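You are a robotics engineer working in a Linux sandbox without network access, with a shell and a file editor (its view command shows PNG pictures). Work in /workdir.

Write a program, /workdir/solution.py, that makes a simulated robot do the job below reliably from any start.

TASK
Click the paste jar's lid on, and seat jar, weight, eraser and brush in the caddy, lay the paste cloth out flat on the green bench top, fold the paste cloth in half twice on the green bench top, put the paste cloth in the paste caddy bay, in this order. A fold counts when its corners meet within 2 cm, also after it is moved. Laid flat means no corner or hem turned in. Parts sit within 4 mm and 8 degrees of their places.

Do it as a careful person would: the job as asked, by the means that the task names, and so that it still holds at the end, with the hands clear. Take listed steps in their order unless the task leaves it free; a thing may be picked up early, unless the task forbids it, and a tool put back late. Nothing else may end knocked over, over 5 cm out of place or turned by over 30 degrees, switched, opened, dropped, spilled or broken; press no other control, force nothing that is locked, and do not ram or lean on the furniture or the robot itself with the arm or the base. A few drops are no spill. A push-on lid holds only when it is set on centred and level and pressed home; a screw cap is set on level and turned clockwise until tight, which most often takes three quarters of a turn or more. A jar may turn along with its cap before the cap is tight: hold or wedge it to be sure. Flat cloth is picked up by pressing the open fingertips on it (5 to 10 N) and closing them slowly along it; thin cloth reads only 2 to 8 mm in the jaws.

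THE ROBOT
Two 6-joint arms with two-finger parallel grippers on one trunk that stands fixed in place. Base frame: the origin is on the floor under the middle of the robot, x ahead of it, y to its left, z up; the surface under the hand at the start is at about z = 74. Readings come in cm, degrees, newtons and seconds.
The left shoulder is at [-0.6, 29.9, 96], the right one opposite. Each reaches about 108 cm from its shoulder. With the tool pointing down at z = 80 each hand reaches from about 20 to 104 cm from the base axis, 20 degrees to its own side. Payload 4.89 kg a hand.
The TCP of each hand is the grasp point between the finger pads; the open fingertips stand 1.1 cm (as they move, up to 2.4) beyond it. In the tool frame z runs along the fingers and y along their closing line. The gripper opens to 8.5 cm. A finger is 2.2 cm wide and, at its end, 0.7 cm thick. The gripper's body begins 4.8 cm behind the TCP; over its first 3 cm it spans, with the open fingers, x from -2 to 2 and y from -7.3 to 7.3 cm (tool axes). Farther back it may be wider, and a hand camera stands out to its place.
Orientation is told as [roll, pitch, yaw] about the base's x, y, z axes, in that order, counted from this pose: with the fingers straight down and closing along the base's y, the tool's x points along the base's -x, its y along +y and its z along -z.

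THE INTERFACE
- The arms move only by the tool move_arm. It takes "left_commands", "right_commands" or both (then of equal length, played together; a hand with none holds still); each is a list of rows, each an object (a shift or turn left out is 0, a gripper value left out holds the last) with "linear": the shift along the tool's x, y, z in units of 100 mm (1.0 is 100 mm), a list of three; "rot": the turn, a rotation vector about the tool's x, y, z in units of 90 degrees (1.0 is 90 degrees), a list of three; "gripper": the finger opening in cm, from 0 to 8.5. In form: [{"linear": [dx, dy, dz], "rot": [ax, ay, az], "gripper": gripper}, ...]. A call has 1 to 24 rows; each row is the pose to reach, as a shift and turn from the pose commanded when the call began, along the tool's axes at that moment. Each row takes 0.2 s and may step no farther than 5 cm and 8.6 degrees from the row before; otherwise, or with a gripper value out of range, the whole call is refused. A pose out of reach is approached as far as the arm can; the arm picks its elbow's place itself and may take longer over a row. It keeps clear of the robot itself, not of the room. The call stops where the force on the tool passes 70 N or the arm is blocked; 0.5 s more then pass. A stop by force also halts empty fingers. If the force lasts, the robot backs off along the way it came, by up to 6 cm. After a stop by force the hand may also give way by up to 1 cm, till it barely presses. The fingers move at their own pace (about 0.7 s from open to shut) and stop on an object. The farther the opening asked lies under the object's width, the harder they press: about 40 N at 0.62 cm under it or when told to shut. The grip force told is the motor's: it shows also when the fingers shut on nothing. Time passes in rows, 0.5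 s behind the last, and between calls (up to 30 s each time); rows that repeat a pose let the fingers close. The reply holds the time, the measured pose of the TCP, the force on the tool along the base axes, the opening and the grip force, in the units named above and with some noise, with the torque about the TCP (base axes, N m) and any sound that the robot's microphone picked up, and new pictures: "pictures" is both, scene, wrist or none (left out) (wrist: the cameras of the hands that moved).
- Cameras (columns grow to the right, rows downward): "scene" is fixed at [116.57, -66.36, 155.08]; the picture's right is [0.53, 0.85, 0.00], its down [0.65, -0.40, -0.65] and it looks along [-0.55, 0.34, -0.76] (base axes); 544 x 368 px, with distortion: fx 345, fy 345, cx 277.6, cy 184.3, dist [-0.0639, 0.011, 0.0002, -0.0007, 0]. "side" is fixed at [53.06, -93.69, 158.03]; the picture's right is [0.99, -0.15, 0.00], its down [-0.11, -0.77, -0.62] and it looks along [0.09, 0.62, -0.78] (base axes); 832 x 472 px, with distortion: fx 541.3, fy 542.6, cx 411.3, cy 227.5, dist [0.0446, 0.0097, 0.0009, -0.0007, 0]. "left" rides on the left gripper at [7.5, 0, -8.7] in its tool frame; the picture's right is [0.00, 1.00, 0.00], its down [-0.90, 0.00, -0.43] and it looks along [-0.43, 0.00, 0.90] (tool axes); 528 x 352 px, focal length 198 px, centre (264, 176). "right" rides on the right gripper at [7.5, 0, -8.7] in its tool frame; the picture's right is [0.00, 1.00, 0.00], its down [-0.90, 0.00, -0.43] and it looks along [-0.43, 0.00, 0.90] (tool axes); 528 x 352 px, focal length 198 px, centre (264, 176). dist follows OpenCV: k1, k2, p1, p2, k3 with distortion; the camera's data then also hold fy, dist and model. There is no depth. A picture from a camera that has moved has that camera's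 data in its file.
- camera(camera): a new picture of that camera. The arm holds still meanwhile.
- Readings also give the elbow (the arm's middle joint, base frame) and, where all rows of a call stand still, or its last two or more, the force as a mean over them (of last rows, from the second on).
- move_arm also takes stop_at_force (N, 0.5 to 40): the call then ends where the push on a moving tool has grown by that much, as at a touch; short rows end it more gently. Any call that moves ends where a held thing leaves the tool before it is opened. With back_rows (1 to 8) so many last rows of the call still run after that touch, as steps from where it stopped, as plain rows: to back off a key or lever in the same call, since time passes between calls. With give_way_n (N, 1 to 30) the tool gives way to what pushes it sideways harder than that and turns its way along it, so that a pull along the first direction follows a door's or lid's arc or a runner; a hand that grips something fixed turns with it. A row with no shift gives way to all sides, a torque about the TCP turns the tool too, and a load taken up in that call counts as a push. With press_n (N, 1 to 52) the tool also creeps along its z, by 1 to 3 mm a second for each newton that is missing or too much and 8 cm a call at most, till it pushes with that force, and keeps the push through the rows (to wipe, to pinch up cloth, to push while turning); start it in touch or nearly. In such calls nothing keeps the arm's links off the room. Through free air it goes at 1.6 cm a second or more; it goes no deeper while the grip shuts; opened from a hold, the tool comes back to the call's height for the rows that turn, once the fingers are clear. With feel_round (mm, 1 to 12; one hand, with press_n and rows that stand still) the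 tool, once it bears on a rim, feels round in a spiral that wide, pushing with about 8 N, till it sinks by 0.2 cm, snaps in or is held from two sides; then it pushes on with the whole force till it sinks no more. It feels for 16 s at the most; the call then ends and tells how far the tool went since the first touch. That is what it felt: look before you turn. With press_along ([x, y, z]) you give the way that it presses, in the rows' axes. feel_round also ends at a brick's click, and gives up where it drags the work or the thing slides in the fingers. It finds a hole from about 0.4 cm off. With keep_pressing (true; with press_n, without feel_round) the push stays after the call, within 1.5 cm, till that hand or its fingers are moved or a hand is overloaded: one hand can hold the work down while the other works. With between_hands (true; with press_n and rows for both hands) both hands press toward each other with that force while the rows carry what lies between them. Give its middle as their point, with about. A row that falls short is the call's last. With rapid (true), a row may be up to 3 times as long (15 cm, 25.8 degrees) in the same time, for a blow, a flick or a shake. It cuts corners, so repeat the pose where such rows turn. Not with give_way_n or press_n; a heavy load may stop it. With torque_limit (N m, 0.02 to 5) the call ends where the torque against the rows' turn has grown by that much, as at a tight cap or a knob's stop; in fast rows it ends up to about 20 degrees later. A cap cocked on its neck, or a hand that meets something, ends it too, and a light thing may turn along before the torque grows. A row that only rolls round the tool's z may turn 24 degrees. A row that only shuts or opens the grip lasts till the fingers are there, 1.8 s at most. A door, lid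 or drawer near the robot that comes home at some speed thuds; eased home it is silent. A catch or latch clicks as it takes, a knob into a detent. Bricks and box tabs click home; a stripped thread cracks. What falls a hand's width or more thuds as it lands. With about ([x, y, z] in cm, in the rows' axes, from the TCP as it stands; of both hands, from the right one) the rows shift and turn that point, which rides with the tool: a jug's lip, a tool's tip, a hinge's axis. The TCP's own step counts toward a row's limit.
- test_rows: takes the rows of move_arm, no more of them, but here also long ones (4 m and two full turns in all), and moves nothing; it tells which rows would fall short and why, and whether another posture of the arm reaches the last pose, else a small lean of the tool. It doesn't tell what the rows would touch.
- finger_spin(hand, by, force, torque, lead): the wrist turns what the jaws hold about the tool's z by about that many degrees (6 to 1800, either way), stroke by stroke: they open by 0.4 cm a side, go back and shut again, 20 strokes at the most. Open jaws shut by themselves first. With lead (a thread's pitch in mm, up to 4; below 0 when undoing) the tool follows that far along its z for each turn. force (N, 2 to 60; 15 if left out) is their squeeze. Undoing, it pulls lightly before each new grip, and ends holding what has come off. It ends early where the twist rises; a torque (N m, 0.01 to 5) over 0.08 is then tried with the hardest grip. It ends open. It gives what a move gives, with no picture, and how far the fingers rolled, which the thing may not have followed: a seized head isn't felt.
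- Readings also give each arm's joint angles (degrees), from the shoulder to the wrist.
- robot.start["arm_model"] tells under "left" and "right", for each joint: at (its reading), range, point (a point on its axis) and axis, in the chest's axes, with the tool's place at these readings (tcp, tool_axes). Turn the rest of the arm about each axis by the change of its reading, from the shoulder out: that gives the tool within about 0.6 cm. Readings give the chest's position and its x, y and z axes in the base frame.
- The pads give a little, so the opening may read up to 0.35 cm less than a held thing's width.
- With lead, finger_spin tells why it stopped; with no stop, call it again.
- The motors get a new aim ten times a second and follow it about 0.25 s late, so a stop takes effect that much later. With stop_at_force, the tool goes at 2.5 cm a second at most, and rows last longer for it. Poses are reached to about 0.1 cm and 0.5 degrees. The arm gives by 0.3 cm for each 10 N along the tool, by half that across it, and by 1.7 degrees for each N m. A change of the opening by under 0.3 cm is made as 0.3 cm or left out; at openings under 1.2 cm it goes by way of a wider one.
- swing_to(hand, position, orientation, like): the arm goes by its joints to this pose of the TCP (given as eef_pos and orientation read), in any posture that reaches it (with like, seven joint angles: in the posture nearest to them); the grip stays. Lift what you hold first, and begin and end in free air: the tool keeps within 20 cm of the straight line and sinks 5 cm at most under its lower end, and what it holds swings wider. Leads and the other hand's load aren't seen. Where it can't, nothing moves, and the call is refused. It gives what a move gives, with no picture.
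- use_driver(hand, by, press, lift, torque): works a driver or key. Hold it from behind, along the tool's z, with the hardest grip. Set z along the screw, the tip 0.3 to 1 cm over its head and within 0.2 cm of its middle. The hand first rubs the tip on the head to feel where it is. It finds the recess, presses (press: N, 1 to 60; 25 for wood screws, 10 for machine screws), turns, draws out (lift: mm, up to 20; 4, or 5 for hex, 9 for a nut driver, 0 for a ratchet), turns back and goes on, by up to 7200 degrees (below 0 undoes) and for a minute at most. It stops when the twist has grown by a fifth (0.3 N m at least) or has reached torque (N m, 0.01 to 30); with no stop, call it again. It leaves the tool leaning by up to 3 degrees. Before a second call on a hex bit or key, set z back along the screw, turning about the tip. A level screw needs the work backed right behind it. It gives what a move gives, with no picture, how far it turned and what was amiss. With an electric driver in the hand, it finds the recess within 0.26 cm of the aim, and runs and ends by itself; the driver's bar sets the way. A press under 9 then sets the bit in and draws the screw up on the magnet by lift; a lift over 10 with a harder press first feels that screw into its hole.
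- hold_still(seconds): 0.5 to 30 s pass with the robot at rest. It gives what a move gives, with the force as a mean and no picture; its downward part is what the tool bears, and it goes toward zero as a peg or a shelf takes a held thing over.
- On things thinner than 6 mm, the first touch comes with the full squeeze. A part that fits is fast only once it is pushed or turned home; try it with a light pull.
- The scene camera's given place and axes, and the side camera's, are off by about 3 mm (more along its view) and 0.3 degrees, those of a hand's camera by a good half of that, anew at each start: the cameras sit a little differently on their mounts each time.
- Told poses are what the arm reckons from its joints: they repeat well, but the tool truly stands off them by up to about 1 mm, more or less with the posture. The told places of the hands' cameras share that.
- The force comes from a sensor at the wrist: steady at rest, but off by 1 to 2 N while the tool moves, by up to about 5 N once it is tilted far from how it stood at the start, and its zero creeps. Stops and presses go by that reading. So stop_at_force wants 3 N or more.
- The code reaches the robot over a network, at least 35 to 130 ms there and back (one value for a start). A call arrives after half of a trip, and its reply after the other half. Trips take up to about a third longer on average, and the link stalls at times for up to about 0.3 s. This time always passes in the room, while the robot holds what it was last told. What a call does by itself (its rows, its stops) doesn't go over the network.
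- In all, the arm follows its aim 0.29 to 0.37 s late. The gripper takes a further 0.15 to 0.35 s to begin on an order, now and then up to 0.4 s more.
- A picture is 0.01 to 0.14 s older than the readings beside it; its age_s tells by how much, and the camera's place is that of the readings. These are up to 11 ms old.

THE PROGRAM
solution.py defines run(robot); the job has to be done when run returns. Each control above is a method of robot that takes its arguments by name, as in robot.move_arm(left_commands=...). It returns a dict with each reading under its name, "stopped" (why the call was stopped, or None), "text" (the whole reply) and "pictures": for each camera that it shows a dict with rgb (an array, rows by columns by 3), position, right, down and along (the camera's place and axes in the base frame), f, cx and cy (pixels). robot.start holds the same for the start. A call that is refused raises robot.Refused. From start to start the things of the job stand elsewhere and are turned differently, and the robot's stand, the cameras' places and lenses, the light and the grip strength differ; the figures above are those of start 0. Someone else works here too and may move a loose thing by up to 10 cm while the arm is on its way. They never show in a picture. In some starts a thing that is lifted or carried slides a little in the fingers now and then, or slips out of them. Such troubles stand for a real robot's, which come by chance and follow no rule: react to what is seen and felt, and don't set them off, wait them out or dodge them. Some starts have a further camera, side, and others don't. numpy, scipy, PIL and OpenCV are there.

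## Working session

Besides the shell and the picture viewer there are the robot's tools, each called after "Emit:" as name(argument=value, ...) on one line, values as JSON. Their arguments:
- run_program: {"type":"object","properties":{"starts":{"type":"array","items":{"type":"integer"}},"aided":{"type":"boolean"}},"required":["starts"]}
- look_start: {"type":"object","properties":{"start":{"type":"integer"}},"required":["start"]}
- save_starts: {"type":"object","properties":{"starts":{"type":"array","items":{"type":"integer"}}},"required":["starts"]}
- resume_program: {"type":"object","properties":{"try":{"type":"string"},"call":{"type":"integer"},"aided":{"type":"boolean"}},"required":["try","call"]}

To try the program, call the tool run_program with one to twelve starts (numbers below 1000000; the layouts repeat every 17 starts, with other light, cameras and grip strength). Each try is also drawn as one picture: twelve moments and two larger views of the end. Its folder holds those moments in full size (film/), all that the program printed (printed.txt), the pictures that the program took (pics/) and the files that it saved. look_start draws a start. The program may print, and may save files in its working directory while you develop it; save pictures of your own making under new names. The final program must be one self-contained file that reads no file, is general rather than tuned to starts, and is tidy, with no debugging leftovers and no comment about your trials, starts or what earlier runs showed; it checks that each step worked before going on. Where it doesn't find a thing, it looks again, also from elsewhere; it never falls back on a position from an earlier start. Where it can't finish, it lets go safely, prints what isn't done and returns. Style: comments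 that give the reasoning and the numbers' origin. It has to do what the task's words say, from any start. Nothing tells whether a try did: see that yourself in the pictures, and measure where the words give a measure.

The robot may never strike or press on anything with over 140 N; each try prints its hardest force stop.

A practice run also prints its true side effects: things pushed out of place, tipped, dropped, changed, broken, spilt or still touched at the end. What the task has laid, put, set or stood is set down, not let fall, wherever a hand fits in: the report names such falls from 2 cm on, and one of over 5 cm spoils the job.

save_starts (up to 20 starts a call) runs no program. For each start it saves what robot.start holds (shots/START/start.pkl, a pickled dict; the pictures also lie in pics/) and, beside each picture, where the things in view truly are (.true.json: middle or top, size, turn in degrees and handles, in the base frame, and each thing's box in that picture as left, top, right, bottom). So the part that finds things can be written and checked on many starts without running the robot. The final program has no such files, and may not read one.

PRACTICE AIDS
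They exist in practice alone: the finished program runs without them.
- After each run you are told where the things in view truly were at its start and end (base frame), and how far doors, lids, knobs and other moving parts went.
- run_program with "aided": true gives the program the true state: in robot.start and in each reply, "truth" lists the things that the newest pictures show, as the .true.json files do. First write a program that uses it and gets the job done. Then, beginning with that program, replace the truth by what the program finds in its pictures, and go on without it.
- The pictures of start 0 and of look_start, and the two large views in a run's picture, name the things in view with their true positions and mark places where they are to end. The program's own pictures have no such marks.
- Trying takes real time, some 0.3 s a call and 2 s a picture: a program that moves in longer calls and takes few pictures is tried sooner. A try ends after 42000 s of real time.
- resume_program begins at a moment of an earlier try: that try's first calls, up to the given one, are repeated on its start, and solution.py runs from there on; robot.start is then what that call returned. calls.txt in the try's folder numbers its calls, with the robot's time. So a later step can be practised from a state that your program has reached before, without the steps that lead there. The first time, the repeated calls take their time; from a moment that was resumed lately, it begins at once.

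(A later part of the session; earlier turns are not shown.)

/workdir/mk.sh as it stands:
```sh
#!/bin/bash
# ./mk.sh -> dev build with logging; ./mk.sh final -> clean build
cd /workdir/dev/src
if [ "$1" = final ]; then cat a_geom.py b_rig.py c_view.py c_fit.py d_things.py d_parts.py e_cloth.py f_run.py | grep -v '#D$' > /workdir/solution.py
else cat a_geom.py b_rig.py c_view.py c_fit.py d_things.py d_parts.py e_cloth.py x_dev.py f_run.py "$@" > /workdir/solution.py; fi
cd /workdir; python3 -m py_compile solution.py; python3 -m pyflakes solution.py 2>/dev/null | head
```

```bash
cd /workdir; cat dev/src/e_cloth.py | tail -n +291; cat dev/src/f_run.py dev/src/x_dev.py
```

```text
            self.let_go(6)
            raise Trouble("the hem was missed")

    def let_go(self, opening=1.6):
        """Opens, and draws the lower finger out from under the cloth."""
        rig = self.rig
        rig.grip(self.aims, opening)
        rig.move({hand: [(rig.pose(hand)[0] + at(-back * self.ahead(), up), None) for back, up in ((3.5, 0.3), (4, 6))]
                  for hand in self.aims}, step=1.5)

    def held_at(self, x, height, y=None, turn=0):
        """The poses that bring the middle between the two hands' fingertips to x, y and height."""
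        middle = np.mean(list(self.tips.values()), 0)[:2]
        to = np.array([x, middle[1] if y is None else y])
        return {hand: slanted(at(to + turned(tip[:2] - middle, turn), BENCH + height), self.aims[hand], ROLLS[hand])
                for hand, tip in self.tips.items()}

    def paths(self, profile, **place):
        return {hand: [self.held_at(x, height, **place)[hand] for x, height in profile] for hand in OTHER}

    def take_hem(self, outline, side, rough=False):
        """Takes a side by both ends. Where a shoulder stands close, the hands point askew to keep
        the wrists off the robot and off each other: the least aims that do, with a margin if any
        is to be had, are used."""
        rig = self.rig
        outline, side = self.bring_out(outline, side, self.y, rough=rough)
        out = outline[outline[:, 0] < -0.7, 1]
        ys = {"right": out.min() + MARGIN, "left": out.max() - MARGIN}
        for margin, right in itertools.product((1.5, 0.7, 0), sorted(range(-55, 20, 5), key=abs)):
            for left in (0.5 * right, right, right - 10):
                self.aims = {"right": right, "left": left}
                self.tips = {"right": at_edge(ys["right"] + margin / 3, right), "left": at_edge(ys["left"] - margin / 3, left)}
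                way = [(-6, 12), (-8, 3), (-3.5, -margin), (0, -margin), (10, 10), (-5, 26), (-5, 15)]
                if rig.gap(self.held_at(0, 0)) > 12.5 and rig.stretch("right", *self.held_at(-5, 10)["right"]) > 15:
                    if all(rig.can(self.paths(way, y=side[:, 1].mean() + aside)) for aside in (0, margin)):
                        self.bite(ys, ROLLS)
                        return side
                    log('  aims',margin,self.aims,rig.why[:160])  #D
        raise Trouble("the two hands cannot get at the hem")

    def take_corner(self, hand, roll, outline, side, y, askew, layers):
        """Takes all the layers at the one end of a side that stands out when it lies askew. If the
        jaws read too little, a layer lies further in, and the corner is brought further out. The
        innermost of four is then held well enough by the others."""
        for overhang, least in ((OVERHANG, layers), (OVERHANG + 0.8, min(layers, 3))):
            outline, side = self.bring_out(outline, side, y, askew, overhang=overhang)
            self.rig.report('OVER %s'%side.round(1).tolist())  #D
            self.aims = {hand: bearing(side[0] - side[1]) - 90}
            self.rig.park(OTHER[hand])
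            self.bite({hand: side[0, 1] - MARGIN if askew > 0 else side[1, 1] + MARGIN}, {hand: roll})
            if self.rig.width(hand) > THICKER_THAN[least - 1]:
                return side
            self.let_go(6)
        raise Trouble("a layer stays out of the fingers")

    # -- the steps

    def farthest(self, height):
        """How far in the two hands can take the hem at this height, up to 25 cm."""
        return next(x for x in np.arange(25, -5, -0.5)
                    if all(self.rig.stretch(hand, *pose) < self.rig.SPAN for hand, pose in self.held_at(x, height).items()))

    def relay(self, outline, side, trail):
        """Hangs the cloth from one side and lays it anew, combed up over the edge or else trailed
        down a shallow ramp toward the robot, on which the lower hem grazes the bench instead of
        rolling under. The ramp starts just over the hanging length of 23.2 cm, and so is only for
        a single layer: a cloth that hangs shorter would end on the floor."""
        rig = self.rig
        self.take_hem(outline, side, rough=True)
        if trail and max(rig.width(hand) for hand in OTHER) < THICKER_THAN[1]:
            far = self.farthest(25)
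            log('far',far)  #D
            rig.move(self.paths([(1, 4), (9, 16), (far, 26)]), step=4)
            rig.move(self.paths([(far, 23.7), (far - 6, 21), (far - 10, 18.3), (far - 17, 11), (min(1, far - 22), 4), (-4, 1)]), step=1.7)
        else:
            far = min(24, self.farthest(3.5))
            log('comb',far)  #D
            rig.move(self.paths([(2, 8), (-2, 18), (-4.5, 27), (-4.5, 14), (3, 7), (far, 3.5)]), step=3)
        self.let_go()

    def pull_in(self, outline):
        """Draws a cloth that hangs over the edge onto the bench, as far as the room allows. It is
        led by its far part, as it buckles where it is pushed."""
        far = outline[:, 0].max()
        band = outline[np.abs(outline[:, 0] - far + 4.5) < 1, 1]
        place = np.array([max(far - 4.5, 2), (band.min() + band.max()) / 2])
        self.slide(place, 90, place + [28.3 - far, self.y - centre_of(outline)[1]])

    def flatten(self):
        """Opens the cloth until its outline is the full square, well inside the bench top, and
        returns that outline. It is hung from its best side and laid anew as long as that opens it
        further. Trailing opens wide folds, combing a tucked corner, and they take turns where
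        nothing is gained. A heap, or a cloth that stays doubled, is dragged over the edge."""
        misses = pulls = 0
        while self.rig.last["time"] < PATIENCE:
            self.rig.tag='laid'  #D
            boxed = self.place[0] > 24
            outline = self.outline(self.place, 36, 0.6 if boxed else 0.2, boxed)
            self.place, side = centre_of(outline), best_side(outline)
            area, inside = cv2.contourArea(np.float32(outline)) / SIDE ** 2, outline[:, 0].min() > 1.1
            self.rig.cl('LAID area %.2f lack %.1f side %.1f idle %d'%(area,lacking(outline),length(side),self.idle))  #D
            if area > self.widest + 0.04:
                self.widest, self.idle = area, 0
            if inside and lacking(outline) < 1:
                self.widest = self.idle = 0
                return outline
            if pulls and not inside and outline[:, 0].max() < 27:
                pulls -= 1
                self.pull_in(outline)
            elif self.place[0] > 24 or length(side) < 17 or self.idle >= (2 if area < 0.65 else 4):
                self.widest = self.idle = pulls = 0
                if not self.drag(outline, misses // 2):
                    misses, self.idle, self.widest = misses + 1, 4, 1
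                    continue
            else:
                self.idle, pulls = self.idle + 1, 3
                self.relay(outline, side, 0.6 < area < 1 and self.idle % 2)
            self.place, misses = np.array([13, self.y]), 0
        raise Trouble("the cloth does not come flat")

    def lay_half(self):
        """Lifts the held cloth clear, lets it hang before the edge and draws half of it up onto
        the bench. Returns the middle and the turn of the hem that then lies there. It hung
        square to the hands, so a turn of over 3 degrees would be the picture's error."""
        rig, stops = self.rig, ((10, 5.3), (7.5, 4.2), (5.5, 3.4))
        for _ in range(3):
            rig.move(self.paths([(2, 8), (-2, 17), (-4.5, 26), (-4.5, 19)]), step=3.5)
            rig.move(self.paths([(7, 18), (16, 14), (17.5, 10.5), (13, 7)]), step=1.7)
            hem = None
            for stop in stops:
                rig.move(self.paths([stop]), step=1.7)
                rig.tag='half'  #D
                (left, left_clear), (right, right_clear) = self.lower_corner("left"), self.lower_corner("right")
                rig.cl('half %s %s %s %s'%(left.round(1),left_clear,right.round(1),right_clear))  #D
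                if abs(norm(left - right) - SIDE - 0.4) < 1 and abs(left[0] - right[0]) < 2.5:
                    hem = (left + right) / 2, np.clip(bearing(left - right) - 90, -3, 3)
                    if left_clear and right_clear:
                        break
            if hem:
                return hem
        raise Trouble("the lower half does not lie straight")

    def fold_under(self, outline):
        """The first fold: the held hem comes back over the lower one, so that the cloth needn't
        turn over in the fingers."""
        rig = self.rig
        hem = self.take_hem(outline, best_side(outline))
        in_hand = np.mean(list(self.tips.values()), 0)[:2] - hem.mean(0)
        slope = wrap(bearing(hem[0] - hem[1]) - 90)
        middle, turn = self.lay_half()
        x, y = middle + in_hand + TUG * self.ahead()
        rig.move(self.paths([(x + 1.5, 2.6), (x, 1.7)], y=y, turn=turn - slope), step=1)
        rig.note('down')  #D
        self.let_go()
        rig.tag='fold1'  #D
        outline = self.outline([10, self.y], 30, 0.8)
        rig.cl('FOLD1 %s'%extent(outline).round(1))  #D
        if np.any(np.abs(extent(outline) - [SIDE / 2 + 0.6, SIDE + 1]) > [1, 1.3]):
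            raise Trouble("the first fold is out of true")
        return outline

    def rolling(self, left, right):
        """A hand's way from the strip's right end over to its left. It rolls by half a turn, ahead
        of the cloth, and bows 1.2 cm inward: so the lower layer is dragged along the least. It still
        gives way by 1.2 cm along the strip and 0.55 cm inward, so the hand ends that much farther."""
        along = (left - right) / norm(left - right)
        aim = bearing(along) - 90
        start = at_edge(right[1] + MARGIN, aim)[:2]
        end = start + (2 * ((left + right) / 2 - start) @ along + 1.2) * along + 0.55 * unit(aim)
        return aim, [slanted(at(start + share * (end - start) + inward * unit(aim), BENCH + height), aim, roll)
                     for share, height, inward, roll in ((0, 0.3, 0, -90), (0.03, 3, 0, -80), (0.25, 7.5, 0.8, -20), (0.5, 9.5, 1.2, 50),
                                                         (0.7, 7.5, 0.9, 90), (0.87, 4.3, 0, 100), (1, 2.1, 0, 90))]

    def roller(self, askew):
        """The hand that can do the second fold, and the y at which it can."""
        for y in np.arange(self.y, -5, 4):
            right = np.array([-OVERHANG, y - SIDE / 2])
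            aim, way = self.rolling(right + SIDE * unit(90 + askew), right)
            back = way[0][0] - at(6 * unit(aim), 0) - [0, 3, 0]
            for hand in sorted(OTHER, key=lambda hand: abs(self.rig.heading(hand, *way[3]))):
                self.rig.park(OTHER[hand])
                if self.rig.can({hand: [(back + [0, 0, 10], way[0][1]), (back, way[0][1]), *way]}):
                    return hand, y
                log('  strip',hand,y,self.rig.why[:200])  #D
        raise Trouble("neither hand can do the second fold")

    def fold_over(self, outline):
        """The second fold: the two right corners are taken and rolled over onto the left ones.
        The strip lies 15 degrees askew, so that only they overhang."""
        rig, askew = self.rig, -15
        hand, y = self.roller(askew)
        side = self.take_corner(hand, -90, outline, straight_side(outline, 180, rounded=2), y, askew, 2)
        rig.go(hand, *self.rolling(*side)[1][1:], step=1.4)
        rig.cam(hand,'arcend'); rig.cl('arcend')  #D
        self.let_go()
        rig.tag='fold2'  #D
        outline = self.outline([9, y + 6], 26, 0.8)
        rig.report('FOLD2 %s'%extent(outline).round(1))  #D
        if extent(outline)[1] > SIDE / 2 + 2.3:
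            raise Trouble("the second fold is out of true")
        return outline

    def stow(self, outline):
        """The packet is taken where its four corners lie, so that they cannot part. It hangs 16 cm
        long by its diagonal, and is trailed into the bay along that. The bay's floor is 0.8 cm
        up, and at a slant of 45 degrees the finger's links still clear its wall."""
        rig, bay = self.rig, self.caddy[:2]
        hand, side = rig.nearer(bay), straight_side(outline, 170, 35, 2)
        self.take_corner(hand, ROLLS[hand], outline, side, side[:, 1].mean(), 15, 4)

        def way(origin, along, aim, steps):
            return [rig.within_reach(hand, *slanted(at(origin + far * unit(along), BENCH + height), aim, ROLLS[hand], slant), 1)
                    for far, height, slant in steps]

        aim = self.aims[hand]
        ramp = way(bay + [-4.6, 4.4], -30, 0, [(14.5, 20, 40), (14.5, 16.8, 40), (10.5, 14.7, 40), (8, 12.9, 40),
                                               (3.3, 8, 42), (0.6, 3.6, 45), (0, 2.5, 45)])
        rig.go(hand, *way(self.tips[hand][:2], aim, aim, [(1, 4, 55), (5, 12, 45), (10, 20, 40)]), step=2)
        rig.go(hand, ramp[0], step=3.5)
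        rig.go(hand, *ramp[1:], step=1.5)
        rig.grip(hand, 1.4)
        rig.go(hand, *[(rig.pose(hand)[0] + [-back, 0, up], None) for back, up in ((1.5, 0.7), (3.2, 2.5), (4, 7))], step=1.5)
        self.place = bay
        rig.tag='bay'  #D
        plan = Plan(rig.look(hand, at(bay, BENCH), 30), bay - [24, 14], bay + 14, BENCH + 1.8)
        mask = cloth_mask(plan, boxed=True)
        rig.report('BAY %s'%([extent(plan.outline(mask)).round(1),(plan.outline(mask).mean(0)-bay).round(1)] if mask.any() else None))  #D
        if not mask.any() or np.abs(plan.outline(mask).mean(0) - bay).max() > 4 or extent(plan.outline(mask))[1] > SIDE / 2 + 4:
            raise Trouble("the cloth does not lie folded in the bay")

    def put_down(self):
        """Lays whatever is still held on the bench, and takes both hands away."""
        rig = self.rig
        holding = {hand: rig.pose(hand) for hand in OTHER if 0.1 < rig.width(hand) < 1.3}
        if holding:
            middle = np.mean([point for point, _ in holding.values()], 0)
            stops = [at(middle, max(middle[2], 90)), at([15, self.y], max(middle[2], 90)), at([8, self.y], BENCH + 7)]
            rig.move({hand: [rig.within_reach(hand, point + stop - middle, axes) for stop in stops]
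                      for hand, (point, axes) in holding.items()}, step=3)
        rig.grip(OTHER, 3)
        for hand, apart in (("left", 3), ("right", -3)):
            point, axes = rig.pose(hand)
            if point[2] < 88:
                with suppress(Trouble):
                    rig.go(hand, rig.within_reach(hand, point + [0, apart, 8], axes))
        rig.park(OTHER[self.hand])

    def fold_and_stow(self):
        self.stow(self.fold_over(self.fold_under(self.flatten())))


# ---------------------------------------------------------------- the job

def first_views(rig):
    """Every camera as it stands, then the hands' cameras as the wrists turn on the spot."""
    yield from (camera for camera in ("scene", "side", "left", "right") if camera in rig.robot.start["pictures"])
    for roll, hand in itertools.product((-45, 45, -90, 90), OTHER):
        point = rig.pose(hand)[0]
        rig.go(hand, (point, tool(rig.heading(hand, point) + roll)))
        yield hand


def survey(rig):
    """Finds the caddy and sets the working frame: x runs inward from the bench's front edge, y
    to the left from the bay's middle. Returns the caddy's pose in it. A wrong fit finds a third
    of the edges at the most."""
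    for camera in first_views(rig):
        caddy, share = find_caddy(rig.picture(camera))
        if share > 0.5:
            rig.reframe(caddy, caddy[3])
            x, turn = front_edge([rig.picture("scene")], (-45, -60), (-15, 10))
            rig.reframe([x, 0], turn)
            return np.array([-x, 0, BENCH, -turn])
    raise Trouble("the caddy was not found")


def calibrate_hand(rig, parts):
    """A hand's camera sits up to 3 mm off, more than the pockets allow. The caddy's known shape
    shows its error; the edge is then measured again from close by."""
    rig.tag='cal'  #D
    hand, target = parts.hand, parts.seat_of(ERASER)[:3] + [0, 0, 1]
    rig.park(OTHER[hand])
    shots = [rig.look(hand, target, 21, tool(rig.outward(hand, target) + roll)) for roll in (-70, 0, 70)]
    caddy, share, error = calibrate(shots, CADDY, parts.caddy)
    rig.err('caddy',caddy,share); log('cam',hand,error.round(2))  #D
    if share > 0.65:
        parts.caddy, rig.camera_errors[hand] = caddy, error
    rig.tag='edge'  #D
    shots = [rig.look(parts.hand, at([6, y], BENCH), 30, tool(0)) for y in (-15, -50)]
    x, turn = front_edge(shots, (-3, -75), (3, 10), FINGER_ROW)
    rig.reframe([x, 0], turn)
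    parts.caddy = np.array([*turned(parts.caddy[:2] - [x, 0], -turn), BENCH, parts.caddy[3] - turn])
    rig.frame_err()  #D


def persist(step, tidy, tries=6):
    """Does a step; when it goes wrong, tidies up and starts it afresh."""
    for left in reversed(range(tries)):
        try:
            return step()
        except Trouble as trouble:
            log('TROUBLE',trouble)  #D
            with suppress(Trouble):
                tidy()
            if not left:
                raise


def work(rig, parts, to_do):
    """The job's steps in their order. Each is struck off the list once it has been checked."""
    calibrate_hand(rig, parts)
    persist(parts.close_jar, parts.put_back)
    to_do.pop(0)
    for part in SEATED:
        persist(lambda: parts.seat(part), parts.put_back)
        to_do.pop(0)

    cloth = ClothWork(rig, parts.hand, parts.caddy)
    to_do.append("put the tray back")
    try:
        persist(cloth.make_room, cloth.put_down)
        persist(cloth.fold_and_stow, cloth.put_down, 10)
        to_do.pop(0)
    finally:
        persist(cloth.return_tray, cloth.put_down)
        to_do.pop()

    for part in parts.displaced():
        to_do.append(f"seat the {part.name} again")
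        persist(lambda: parts.seat(part), parts.put_back)
        to_do.pop()


def run(robot):
    rig = Rig(robot)
    rig = Dev(robot)  #D
    to_do = ["click the lid on", *(f"seat the {part.name}" for part in SEATED),
             "lay the cloth out, fold it twice and put it in the bay"]
    try:
        parts = PartsWork(rig, survey(rig))
        try:
            work(rig, parts, to_do)
        finally:
            for hand in OTHER:
                rig.park(hand)
    except Trouble as trouble:
        log('ABORT',trouble)  #D
        print(f"Stopped, as {trouble}. Not done: {'; '.join(to_do) or 'take the hands away'}.")
    except Exception:  #D
        import traceback; log(traceback.format_exc())  #D
    rig.finish()  #D
import glob,os,re,pickle,json,time
np.set_printoptions(legacy='1.25',suppress=True)
LIMIT=1200
LOG=open('log.txt','w')
def log(*a): print(*a,file=LOG,flush=True)
def startno():
    m=re.search(r'start(\d+)',os.getcwd()); return int(m.group(1)) if m else None
NAMES={'lid':'jar lid','jar':'paste jar','weight':'brass weight','eraser':'eraser','brush':'paste brush','caddy':'paste caddy bay','tray':'drip tray'}
class Dev(Rig):
    """logs only: nothing of the truth reaches the program"""
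    def __init__(s,robot):
        super().__init__(robot); s.truth={}; s.n=0; s.tag='v'; s.ncall=0; s.tr(robot.start); s.t0=time.time()
    def tr(s,o):
        for t in o.get('truth') or []: s.truth[t['name']]=t
    def call(s,c,**a):
        if s.last['time']>LIMIT: raise RuntimeError('dev time limit')
        o=super().call(c,**a); s.tr(o); s.ncall+=1
        if o.get('stopped') and 'stop_at_force' not in a: log('  STOP',o['time'],o['stopped'][:100])
        for l in o.get('text','').split('\n'):
            if 'short' in l or 'heard' in l: log('  NOTE',o['time'],l[:170])
        return o
    def where(s,n):
        t=s.truth.get(NAMES[n])
        return None if t is None else np.array([*s.local(t.get('centre',t.get('top'))),t['yaw']+90-bearing(s.axes[:,0])])
    def err(s,n,pose,q):
        w=s.where(n)
        log('saw',n,'q%.2f'%q,*([] if w is None else [(pose-w)[:2].round(2),round(wrap(pose[3]-w[3],180),1) if n in('caddy','tray','eraser','brush') else '']))
    def offset(s,n):
        w,c=s.where(n),s.where('caddy'); P={'jar':JAR,'weight':WEIGHT,'eraser':ERASER,'brush':BRUSH}.get(n)
        if w is None or c is None: return ''
        if P is None: return (w-s.where('jar'))[:3].round(1)
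        return '%s z%s tilt%s'%((turned(w[:2]-c[:2],-c[3])-P.seat[:2]).round(2),s.truth[NAMES[n]]['foot_top_z'][0],s.truth[NAMES[n]]['tilt'])
    def frame_err(s):
        t=s.truth.get('green bench top')
        if t: log('frame',(s.local(t['top'])[:2]-[40,-49.1]).round(2),round(wrap(t['yaw']+90-bearing(s.axes[:,0])),2),s.shoulder('left')[:2].round(),s.shoulder('right')[:2].round())
    def corners(s): return s.local(s.truth['paste cloth']['own_corners'])
    def picture(s,c):
        p=dict(super().picture(c)); s.n+=1; q=dict(p); q['truth']=json.loads(json.dumps(s.truth)); q['frame']=(s.origin,bearing(s.axes[:,0])); q['hand']=(c,s.pose(c),s.width(c)) if c in OTHER else None
        if 'paste cloth' in s.truth: q['corners']=s.corners(); q['open']=s.truth['paste cloth']['lies_open']
        pickle.dump(q,open('p%03d_%s.pkl'%(s.n,s.tag),'wb')); return p
    def cam(s,c,tag):
        old,s.tag=s.tag,tag; p=s.picture(c); s.tag=old; return p
    def note(s,tag): s.cam('right',tag); s.cl(tag)
    def st(s,h,tag=''):
        l=s.last; p,R=s.pose(h); y,le=yaw_and_lean(R); log(tag,'t',l['time'],h,p.round(1),round(y),le.round(),'F',l[h+'_contact_force'],'w',l[h+'_grip_width'])
    def cl(s,tag=''):
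        if 'paste cloth' not in s.truth: return log(tag)
        log(tag,'|',str((s.corners()-[0,0,74]).round(1).tolist()).replace(', ',' '),s.truth['paste cloth']['lies_open'],round(s.truth['paste cloth']['top_z']-74,1))
    def report(s,tag):
        if 'paste cloth' not in s.truth: return log(tag)
        C=s.corners(); c=C[:,:2].mean(0); log(tag,'|',round(max(norm(p-q) for p in C for q in C),1),c.round(1),str((C-at(c,74)).round(1).tolist()).replace(', ',' '),s.truth['paste cloth']['lies_open'])
    def finish(s):
        global LIMIT; LIMIT=1e9; s.cam('scene','end'); log('END',s.last['time'],'calls',s.ncall,'real',round(time.time()-s.t0))
```

```bash
cd /workdir; cat dev/src/d_parts.py
```

```text
# ---------------------------------------------------------------- the parts

CARRY = 87      # TCP height at which the foot of the held jar passes over all that stands about


@dataclass
class Hold:
    """How a part sits in the jaws."""
    part: Part
    yaw: float      # of the tool, from the part's own turn
    lean: float     # about the closing line, and kept throughout so that the part stays upright
    width: float
    turn: float     # how the part is to be turned at its goal
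    slip: float = 0     # how far the part has shifted along its x in the jaws

    def on(self, pose):
        """The tool's pose for a pose of the part. The pads' point 0.6 cm behind the tips is on the
        part's axis, and their lower corner, 1.1 cm aside, is at the height part.tips."""
        yaw = pose[3] + self.yaw
        axes = tool(yaw, self.lean * unit(yaw))
        height = self.part.tips + 1.1 * abs(axes[2, 0]) - 0.6 * axes[2, 2]
        return pose[:3] + at(-self.slip * unit(pose[3]), height) - (tip_length(self.width) - 0.6) * axes[:, 2], axes

    def finger_room(self, pose, clutter):
        """The least distance from the opened fingers, 2.5 cm out with their links, to clutter."""
        off = np.abs(turned(clutter - pose[:2], -pose[3] - self.yaw)) - [1.1, self.width / 2 + 2.5]
        return np.linalg.norm(np.maximum(off, 0), axis=1).min(initial=9)


class PartsWork:
    """Closing the jar and seating the parts, with the hand whose shoulder is nearer."""

    def __init__(self, rig, caddy):
        self.rig, self.caddy = rig, caddy
        self.hand = rig.nearer(self.seat_of(JAR))
        self.held = None        # the hold on the part in the jaws
        self.origin = None      # where on the bench that part was found
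        self.handled = set()    # the parts that have been in the jaws, and so may have fallen

    def seat_of(self, part):
        return np.array([*placed(np.array([part.seat]), self.caddy)[0], self.caddy[3]])

    def look(self, pose, distance, axes=None):
        return self.rig.look(self.hand, pose[:3] + [0, 0, 1.5], distance, axes, None if self.held else 8.5)

    # -- finding

    def seek(self, *postures):
        """Looks along the bench's front, then from over the part until two looks agree. Returns
        the posture that fits best, its pose and the last view."""
        def best(sight):
            return max(((*sight.find(part), part, sight) for part in postures), key=lambda found: found[0])

        self.rig.tag='seek_'+postures[0].name  #D
        for yaw in (0, 50, -50):
            views = (best(Sight(self.look(np.array([12, y, BENCH]), 36, tool(yaw)))) for y in (-8, -36))
            score, pose, part, sight = max(views, key=lambda view: view[0])
            for _ in range(3):
                if score < FOUND:
                    break
                self.rig.tag='over_'+part.name  #D
                before = pose
                score, pose, part, sight = best(Sight(self.look(pose, 28)))
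                if len(postures)>1: log('postures',[round(sight.find(p)[0],2) for p in postures],self.rig.offset(part.name))  #D
                if score >= FOUND and norm(pose[:2] - before[:2]) < 1.2:
                    return part, pose, sight
            log('seek again',part.name,round(score,2))  #D
        raise Trouble(f"the {part.name} was not found")

    def measure(self, part, pose, axes):
        """A last, close look, with the tool turned as it will be at the part: what error the
        camera has left is then the same at the part and at its goal."""
        self.rig.tag='close_'+part.name  #D
        score, seen = Sight(self.look(pose, 27 if part is BRUSH else 20, axes)).find(part, pose)
        self.rig.err(part.name,seen,score)  #D
        if score < FOUND or norm(seen[:2] - pose[:2]) > 1:
            raise Trouble(f"the {part.name} has been moved")
        return seen

    def measure_caddy(self, part, axes):
        self.rig.tag='caddy_'+part.name  #D
        for _ in range(3):
            shot = self.look(self.seat_of(part), 21, axes)
            if part is BRUSH:
                self.check_brush(shot)
            pose, share = fit(shot, CADDY, self.caddy, 1.2, 3)
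            self.rig.err('caddy',pose,share)  #D
            if share > 0.5:
                self.caddy = pose
                return
            self.caddy = find_caddy(self.look(self.caddy, 45))[0]
        raise Trouble("the caddy was not found again")

    def check_brush(self, shot):
        """The jaws centre the other parts, but the brush can be held anywhere along its handle."""
        point, axes = self.held.on(np.zeros(4))
        here, now = self.rig.pose(self.hand)
        slip = brush_slip(shot, lambda x: here + (np.outer(x, [1, 0, 0]) + [0, 0, BRUSH.height] - point) @ axes @ now.T)
        log('slip',round(slip,1))  #D
        self.held.slip += slip
        if abs(slip) > 1.2:
            raise Trouble("the brush is not held by its middle")

    # -- handling

    def choose_hold(self, part, pose, goal, clutter):
        """The hold with the least lean that reaches both places, given room for the fingers. The
        eraser may be taken by its narrow sides too, though that is tight between its neighbours."""
        rig, hand, options = self.rig, self.hand, []
        grips = [(yaw, part.width, 0) for yaw in range(0, 360, 180 if part.turns else 15)]
        grips += [(yaw, 3.0, 12) for yaw in (90, 270) if part is ERASER]
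        for yaw, width, cost in grips:
            for turn in part.turns or [rig.outward(hand, goal) - goal[3] - yaw]:
                for lean in range(-30, 31, 3):
                    hold = Hold(part, yaw, lean, width, turn)
                    ends = [hold.on(pose + [0, 0, 4, 0]), hold.on(goal + [0, 0, 4, turn])]
                    rolls = [abs(rig.roll(hand, *end)) for end in ends]
                    if max(rolls) < 168 and all(rig.stretch(hand, *end) < rig.SPAN for end in ends):
                        options.append((cost + abs(lean) + 0.03 * sum(rolls) + 4 * rig.window_excess(hand, *ends[0])
                                        + 25 * max(0, 1 - hold.finger_room(pose, clutter)), hold))
        if not options:
            raise Trouble(f"the {part.name} is out of reach")
        return min(options, key=lambda option: option[0])[1]

    def over(self, hold, pose, by):
        """Goes across at the carrying height, and down to a little over a pose of the part."""
        point, axes = hold.on(pose)
        self.rig.go(self.hand, *[self.rig.within_reach(self.hand, at(p, CARRY), a) for p, a in (self.rig.pose(self.hand), (point, axes))],
                    (point + [0, 0, max(by, 4)], axes), (point + [0, 0, by], axes),
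                    grip=None if self.held else hold.width + 1.6)

    def take(self, hold, pose):
        rig, hand, part = self.rig, self.hand, hold.part
        self.over(hold, pose, part.height - part.tips + 0.7)
        rig.go(hand, hold.on(pose), step=1.5, stop_at_force=8)
        if norm(rig.pose(hand)[0] - hold.on(pose)[0]) > 0.4:
            raise Trouble(f"something is in the way at the {part.name}")
        rig.grip(hand, 0)
        log('took',part.name,rig.width(hand),'hold',round(hold.yaw+pose[3]),hold.lean,round(hold.turn))  #D
        if abs(rig.width(hand) - hold.width) > 0.45:
            raise Trouble(f"the {part.name} was missed")
        self.held = hold
        self.handled.add(part)
        rig.shift(hand, [0, 0, 4], step=2)

    def pick(self, part, goal):
        postures = [part]
        if part in self.handled:
            self.fetch_from_caddy(part)
            postures += TOPPLED.get(part, [])
        posture, pose, sight = self.seek(*postures)
        if posture.toppled:
            self.stand_up(posture, pose)
            posture, pose, sight = self.seek(*postures)
        if posture.toppled:
            raise Trouble(f"the {part.name} does not stand up")
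        hold = self.choose_hold(part, pose, goal, sight.clutter(part, pose))
        self.origin = self.measure(part, pose, hold.on(pose)[1])
        self.take(hold, self.origin)
        return hold

    def lower(self, hold, goal, rim=1.2, tries=10):
        """Lowers the part till it bears, and tells whether it is at the goal's height. The pockets
        leave under 1 mm, so it may land on their rim: the torque then shows on which side, and
        it is tried 1 mm to the other. Sliding it there would drag the caddy along. At any other
        height it has slid or cocked in the jaws."""
        rig, hand = self.rig, self.hand
        point, axes = hold.on(goal)
        to_foot = goal[:3] - point
        self.over(hold, goal, 1.7)
        for _ in range(tries):
            free = rig.load(hand)
            rig.go(hand, (point - [0, 0, 0.1], axes), step=0.3, stop_at_force=4)
            log('  down',round(rig.pose(hand)[0][2] - point[2],2),(rig.load(hand)-free)[0].round(1),rig.offset(hold.part.name))  #D
            if rig.pose(hand)[0][2] - point[2] < 0.15:
                return True     # without a press, which could roll the brush's six-sided handle
            for _ in range(3):      # grazing the pocket's wall also ends that move
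                rig.press(hand, 7)
                if (rig.load(hand) - free)[0, 2] > 3:
                    break
            high = rig.pose(hand)[0][2] - point[2]
            force, torque = rig.load(hand) - free
            torque -= np.cross(to_foot, force)
            side = np.array([-torque[1], torque[0]])
            log('  touch',round(high,2),force.round(1),(side/max(force[2],1)).round(1),rig.offset(hold.part.name))  #D
            if abs(high - rim) > 0.2:
                return high < 0.5
            point[:2] -= 0.1 * side / max(norm(side), 1e-6)
            rig.go(hand, (rig.pose(hand)[0] + [0, 0, 0.5], axes), (point + [0, 0, high + 0.5], axes))
        return False

    def release(self):
        """Opens by no more than the neighbours in the caddy allow, and goes straight up."""
        rig, hand = self.rig, self.hand
        rig.grip(hand, min(8.5, max(rig.width(hand), self.held.width if self.held else 0) + 0.9))
        self.held = None
        rig.rise(hand, 5)

    def put_back(self):
        """Sets down, by touch, whatever is still held where it was taken from."""
        if self.held and self.rig.width(self.hand) > 0.5:
            self.over(self.held, self.origin, 2.5)
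            self.rig.go(self.hand, self.held.on(self.origin - [0, 0, 1, 0]), step=0.4, stop_at_force=4)
        self.release()

    # -- after a fall

    def fetch_from_caddy(self, part):
        """If the part lies on the caddy, in whatever way, lifts it back to where it was taken from.
        The jaws close across it where it is as wide as it should be and they have room."""
        rig, hand, spot = self.rig, self.hand, self.caddy[:2] - [0, 5]
        others = [(other, self.seat_of(other)) for other in SEATED if other in self.handled - {part}]
        self.rig.tag='fetch_'+part.name  #D
        for distance in (44, 25):
            patch = Sight(self.look(at(spot, BENCH), distance)).on_caddy(part, self.caddy, others)
            if not len(patch):
                return
            spot = patch.mean(0)
        clutter = np.concatenate([placed(BAY_WALL, self.caddy), *[placed(other.shape, pose) for other, pose in others]])

        def flaw(yaw):
            room = Hold(part, yaw, 0, part.width, 0).finger_room(np.array([*spot, 0, 0]), clutter[:, :2])
            return abs(np.ptp(patch @ unit(yaw + 90)) - part.width) - min(room, 1)

        yaw, opening = rig.facing(hand, spot, min(range(0, 180, 10), key=flaw)), part.width + 2.5
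        point, axes = rig.reaching(hand, at(spot, BENCH + 8.5), yaw, offset=[0, 0, tip_length(opening)])
        rig.travel(hand, point, axes, CARRY, grip=opening)
        rig.shift(hand, [0, 0, -8.5], step=1, stop_at_force=5)
        rig.shift(hand, [0, 0, tip_length(part.width) - tip_length(opening) + 0.3])
        rig.grip(hand, 0)
        rig.st(hand,'fetch %s'%spot.round(1))  #D
        if 0.8 < rig.width(hand) < np.hypot(part.width, part.height):
            rig.travel(hand, point + at(self.origin[:2] - spot, -1), axes, CARRY + 2, step=3)
            rig.shift(hand, [0, 0, -8], step=0.6, stop_at_force=4)
        self.release()

    def stand_up(self, part, pose):
        """Takes a toppled part from above and tips it by some 75 degrees about the closing line. Set
        down so, it settles on its foot. That is done by the edge, where the camera hangs free."""
        rig, hand, near = self.rig, self.hand, np.clip(pose[1], -38, -15)
        clutter = Sight(self.look(at([8, near], BENCH), 36, tool(0))).clutter(part, pose)
        y = max(near + np.arange(-12, 13, 2),
                key=lambda y: np.abs(clutter[clutter[:, 0] < 13, 1] - y).min(initial=9) - abs(y - near) / 20)
        roll = rig.roll(hand, pose[:3], tool(pose[3]))
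        holds = [Hold(part, np.clip(roll, -160, 160) - roll, lean, part.width, 0) for lean in range(-15, 16, 3)]
        self.origin = pose
        self.take(min(holds, key=lambda hold: max(rig.SPAN, rig.stretch(hand, *hold.on(pose + [0, 0, 4, 0])))), pose)
        point, axes = slanted(at([8, y], BENCH + 5), 0, 0)
        rig.travel(hand, point, axes, CARRY + 2, step=3)
        rig.shift(hand, [0, 0, -4], step=0.5, stop_at_force=4)
        rig.st(hand,'stand_up')  #D
        rig.grip(hand, part.width + 1.6)
        self.held = None
        rig.shift(hand, [-3, 0, 7], step=2)

    # -- the steps

    def close_jar(self):
        """The lid is home when it snaps. The pads slip on it at about 35 N, so a stiffer one gets
        its last push from the shut fingertips. 4.05 cm is its lower rim's height on the jar."""
        rig, hand = self.rig, self.hand
        if rig.snapped:
            return
        jar = self.seek(OPEN_JAR)[1]
        hold = self.pick(LID, jar + [0, 0, 4.05, 0])
        for _ in range(3):
            jar = self.measure(OPEN_JAR, jar, hold.on(jar + [0, 0, 0, hold.turn])[1])
            goal = jar + [0, 0, 4.05, hold.turn]
            self.lower(hold, goal, OPEN_JAR.height - 4.05, 5)
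            rig.press(hand, 30, 4)
            log('  pressed',round(rig.pose(hand)[0][2]-hold.on(goal)[0][2],2),rig.snapped)  #D
            self.release()
            if not rig.snapped:
                axes = hold.on(goal)[1]
                rig.go(hand, (at(jar, BENCH + JAR.height + 1) - tip_length(0) * axes[:, 2], axes), grip=0)
                rig.shift(hand, [0, 0, -1.5], step=0.4, stop_at_force=4)
                rig.press(hand, 50, 6)
                rig.st(hand,'  pushed')  #D
                rig.rise(hand, 5)
            if rig.snapped:
                return
            self.take(hold, goal)
        raise Trouble("the lid does not snap on")

    def seat(self, part):
        """The part goes along the free strip of the bench, 16 cm in: away from the edge, and not
        over the tray and the cloth."""
        rig, hold = self.rig, self.pick(part, self.seat_of(part))
        here, axes = rig.pose(self.hand)
        way = here[:2], (16, here[1]), (16, max(here[1], part.seat[1]))
        rig.go(self.hand, *[rig.within_reach(self.hand, at(place, CARRY), axes) for place in way])
        for _ in range(3):
            self.measure_caddy(part, hold.on(self.seat_of(part) + [0, 0, 0, hold.turn])[1])
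            goal = self.seat_of(part) + [0, 0, 0, hold.turn]
            if not self.lower(hold, goal):
                break
            self.release()
            self.rig.tag='set_'+part.name  #D
            shot = self.look(goal, 27, hold.on(goal)[1])
            log('SET',part.name,self.rig.offset(part.name))  #D
            if not Sight(shot).shows(part, goal):
                break
            # The pockets fix the other parts' places, but the brush can lie anywhere along its forks.
            seen = fit(shot, part.shape, goal, 2)[0] if part is BRUSH else goal
            if part is BRUSH: self.rig.err('brush',seen,0)  #D
            if np.all(np.abs(turned(seen[:2] - goal[:2], -goal[3])) < [0.25, 0.5]):
                return
            self.take(hold, seen)
        raise Trouble(f"the {part.name} did not go into its place")

    def displaced(self):
        """The parts that no longer show in their places."""
        self.rig.tag='final'  #D
        sight = Sight(self.look(self.seat_of(ERASER), 30))
        log('FINAL',*[(p.name,round(p.colour(*sight.tints)[sight.body(p.shape,self.seat_of(p))>0].mean(),2),self.rig.offset(p.name)) for p in SEATED])  #D
        return [part for part in SEATED if not sight.shows(part, self.seat_of(part))]
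```

```bash
cd /workdir; ./mk.sh; python3 dev/dry.py 0 2>&1 | tail -8; cp -r dev/src dev/src_v7
```

```text
0 [-84.  -0.] [-25. -60.] time 440 calls 312 pics 66
   | bite [('r', -35, [0.0, 0.0, 0.0], 0.36), ('l', -35, [0.0, 0.0, 0.0], 0.36)] | comb 20.0 | bite [('r', -35, [0.0, 0.0, 0.0], 0.36), ('l', -35, [0.0, 0.0, 0.0], 0.36)] | comb 20.0 | bite [('r', -40, [0.0, 0.0, 0.0], 0.36), ('l', -20.0, [0.0, 0.0, 0.0], 0.36)] | bite [('l', -15.000000000000014, [0.0, 0.0, 0.0], 0.36)] | bite [('r', 15.000000000000014, [0.0, 0.0, 0.0], 0.36)]
   out right short -14.8 [-4.0, -45.0, 87.0] 
   out left gap -7.7 [-6.0, -44.0, 86.0] ('w3', 'upper')
```

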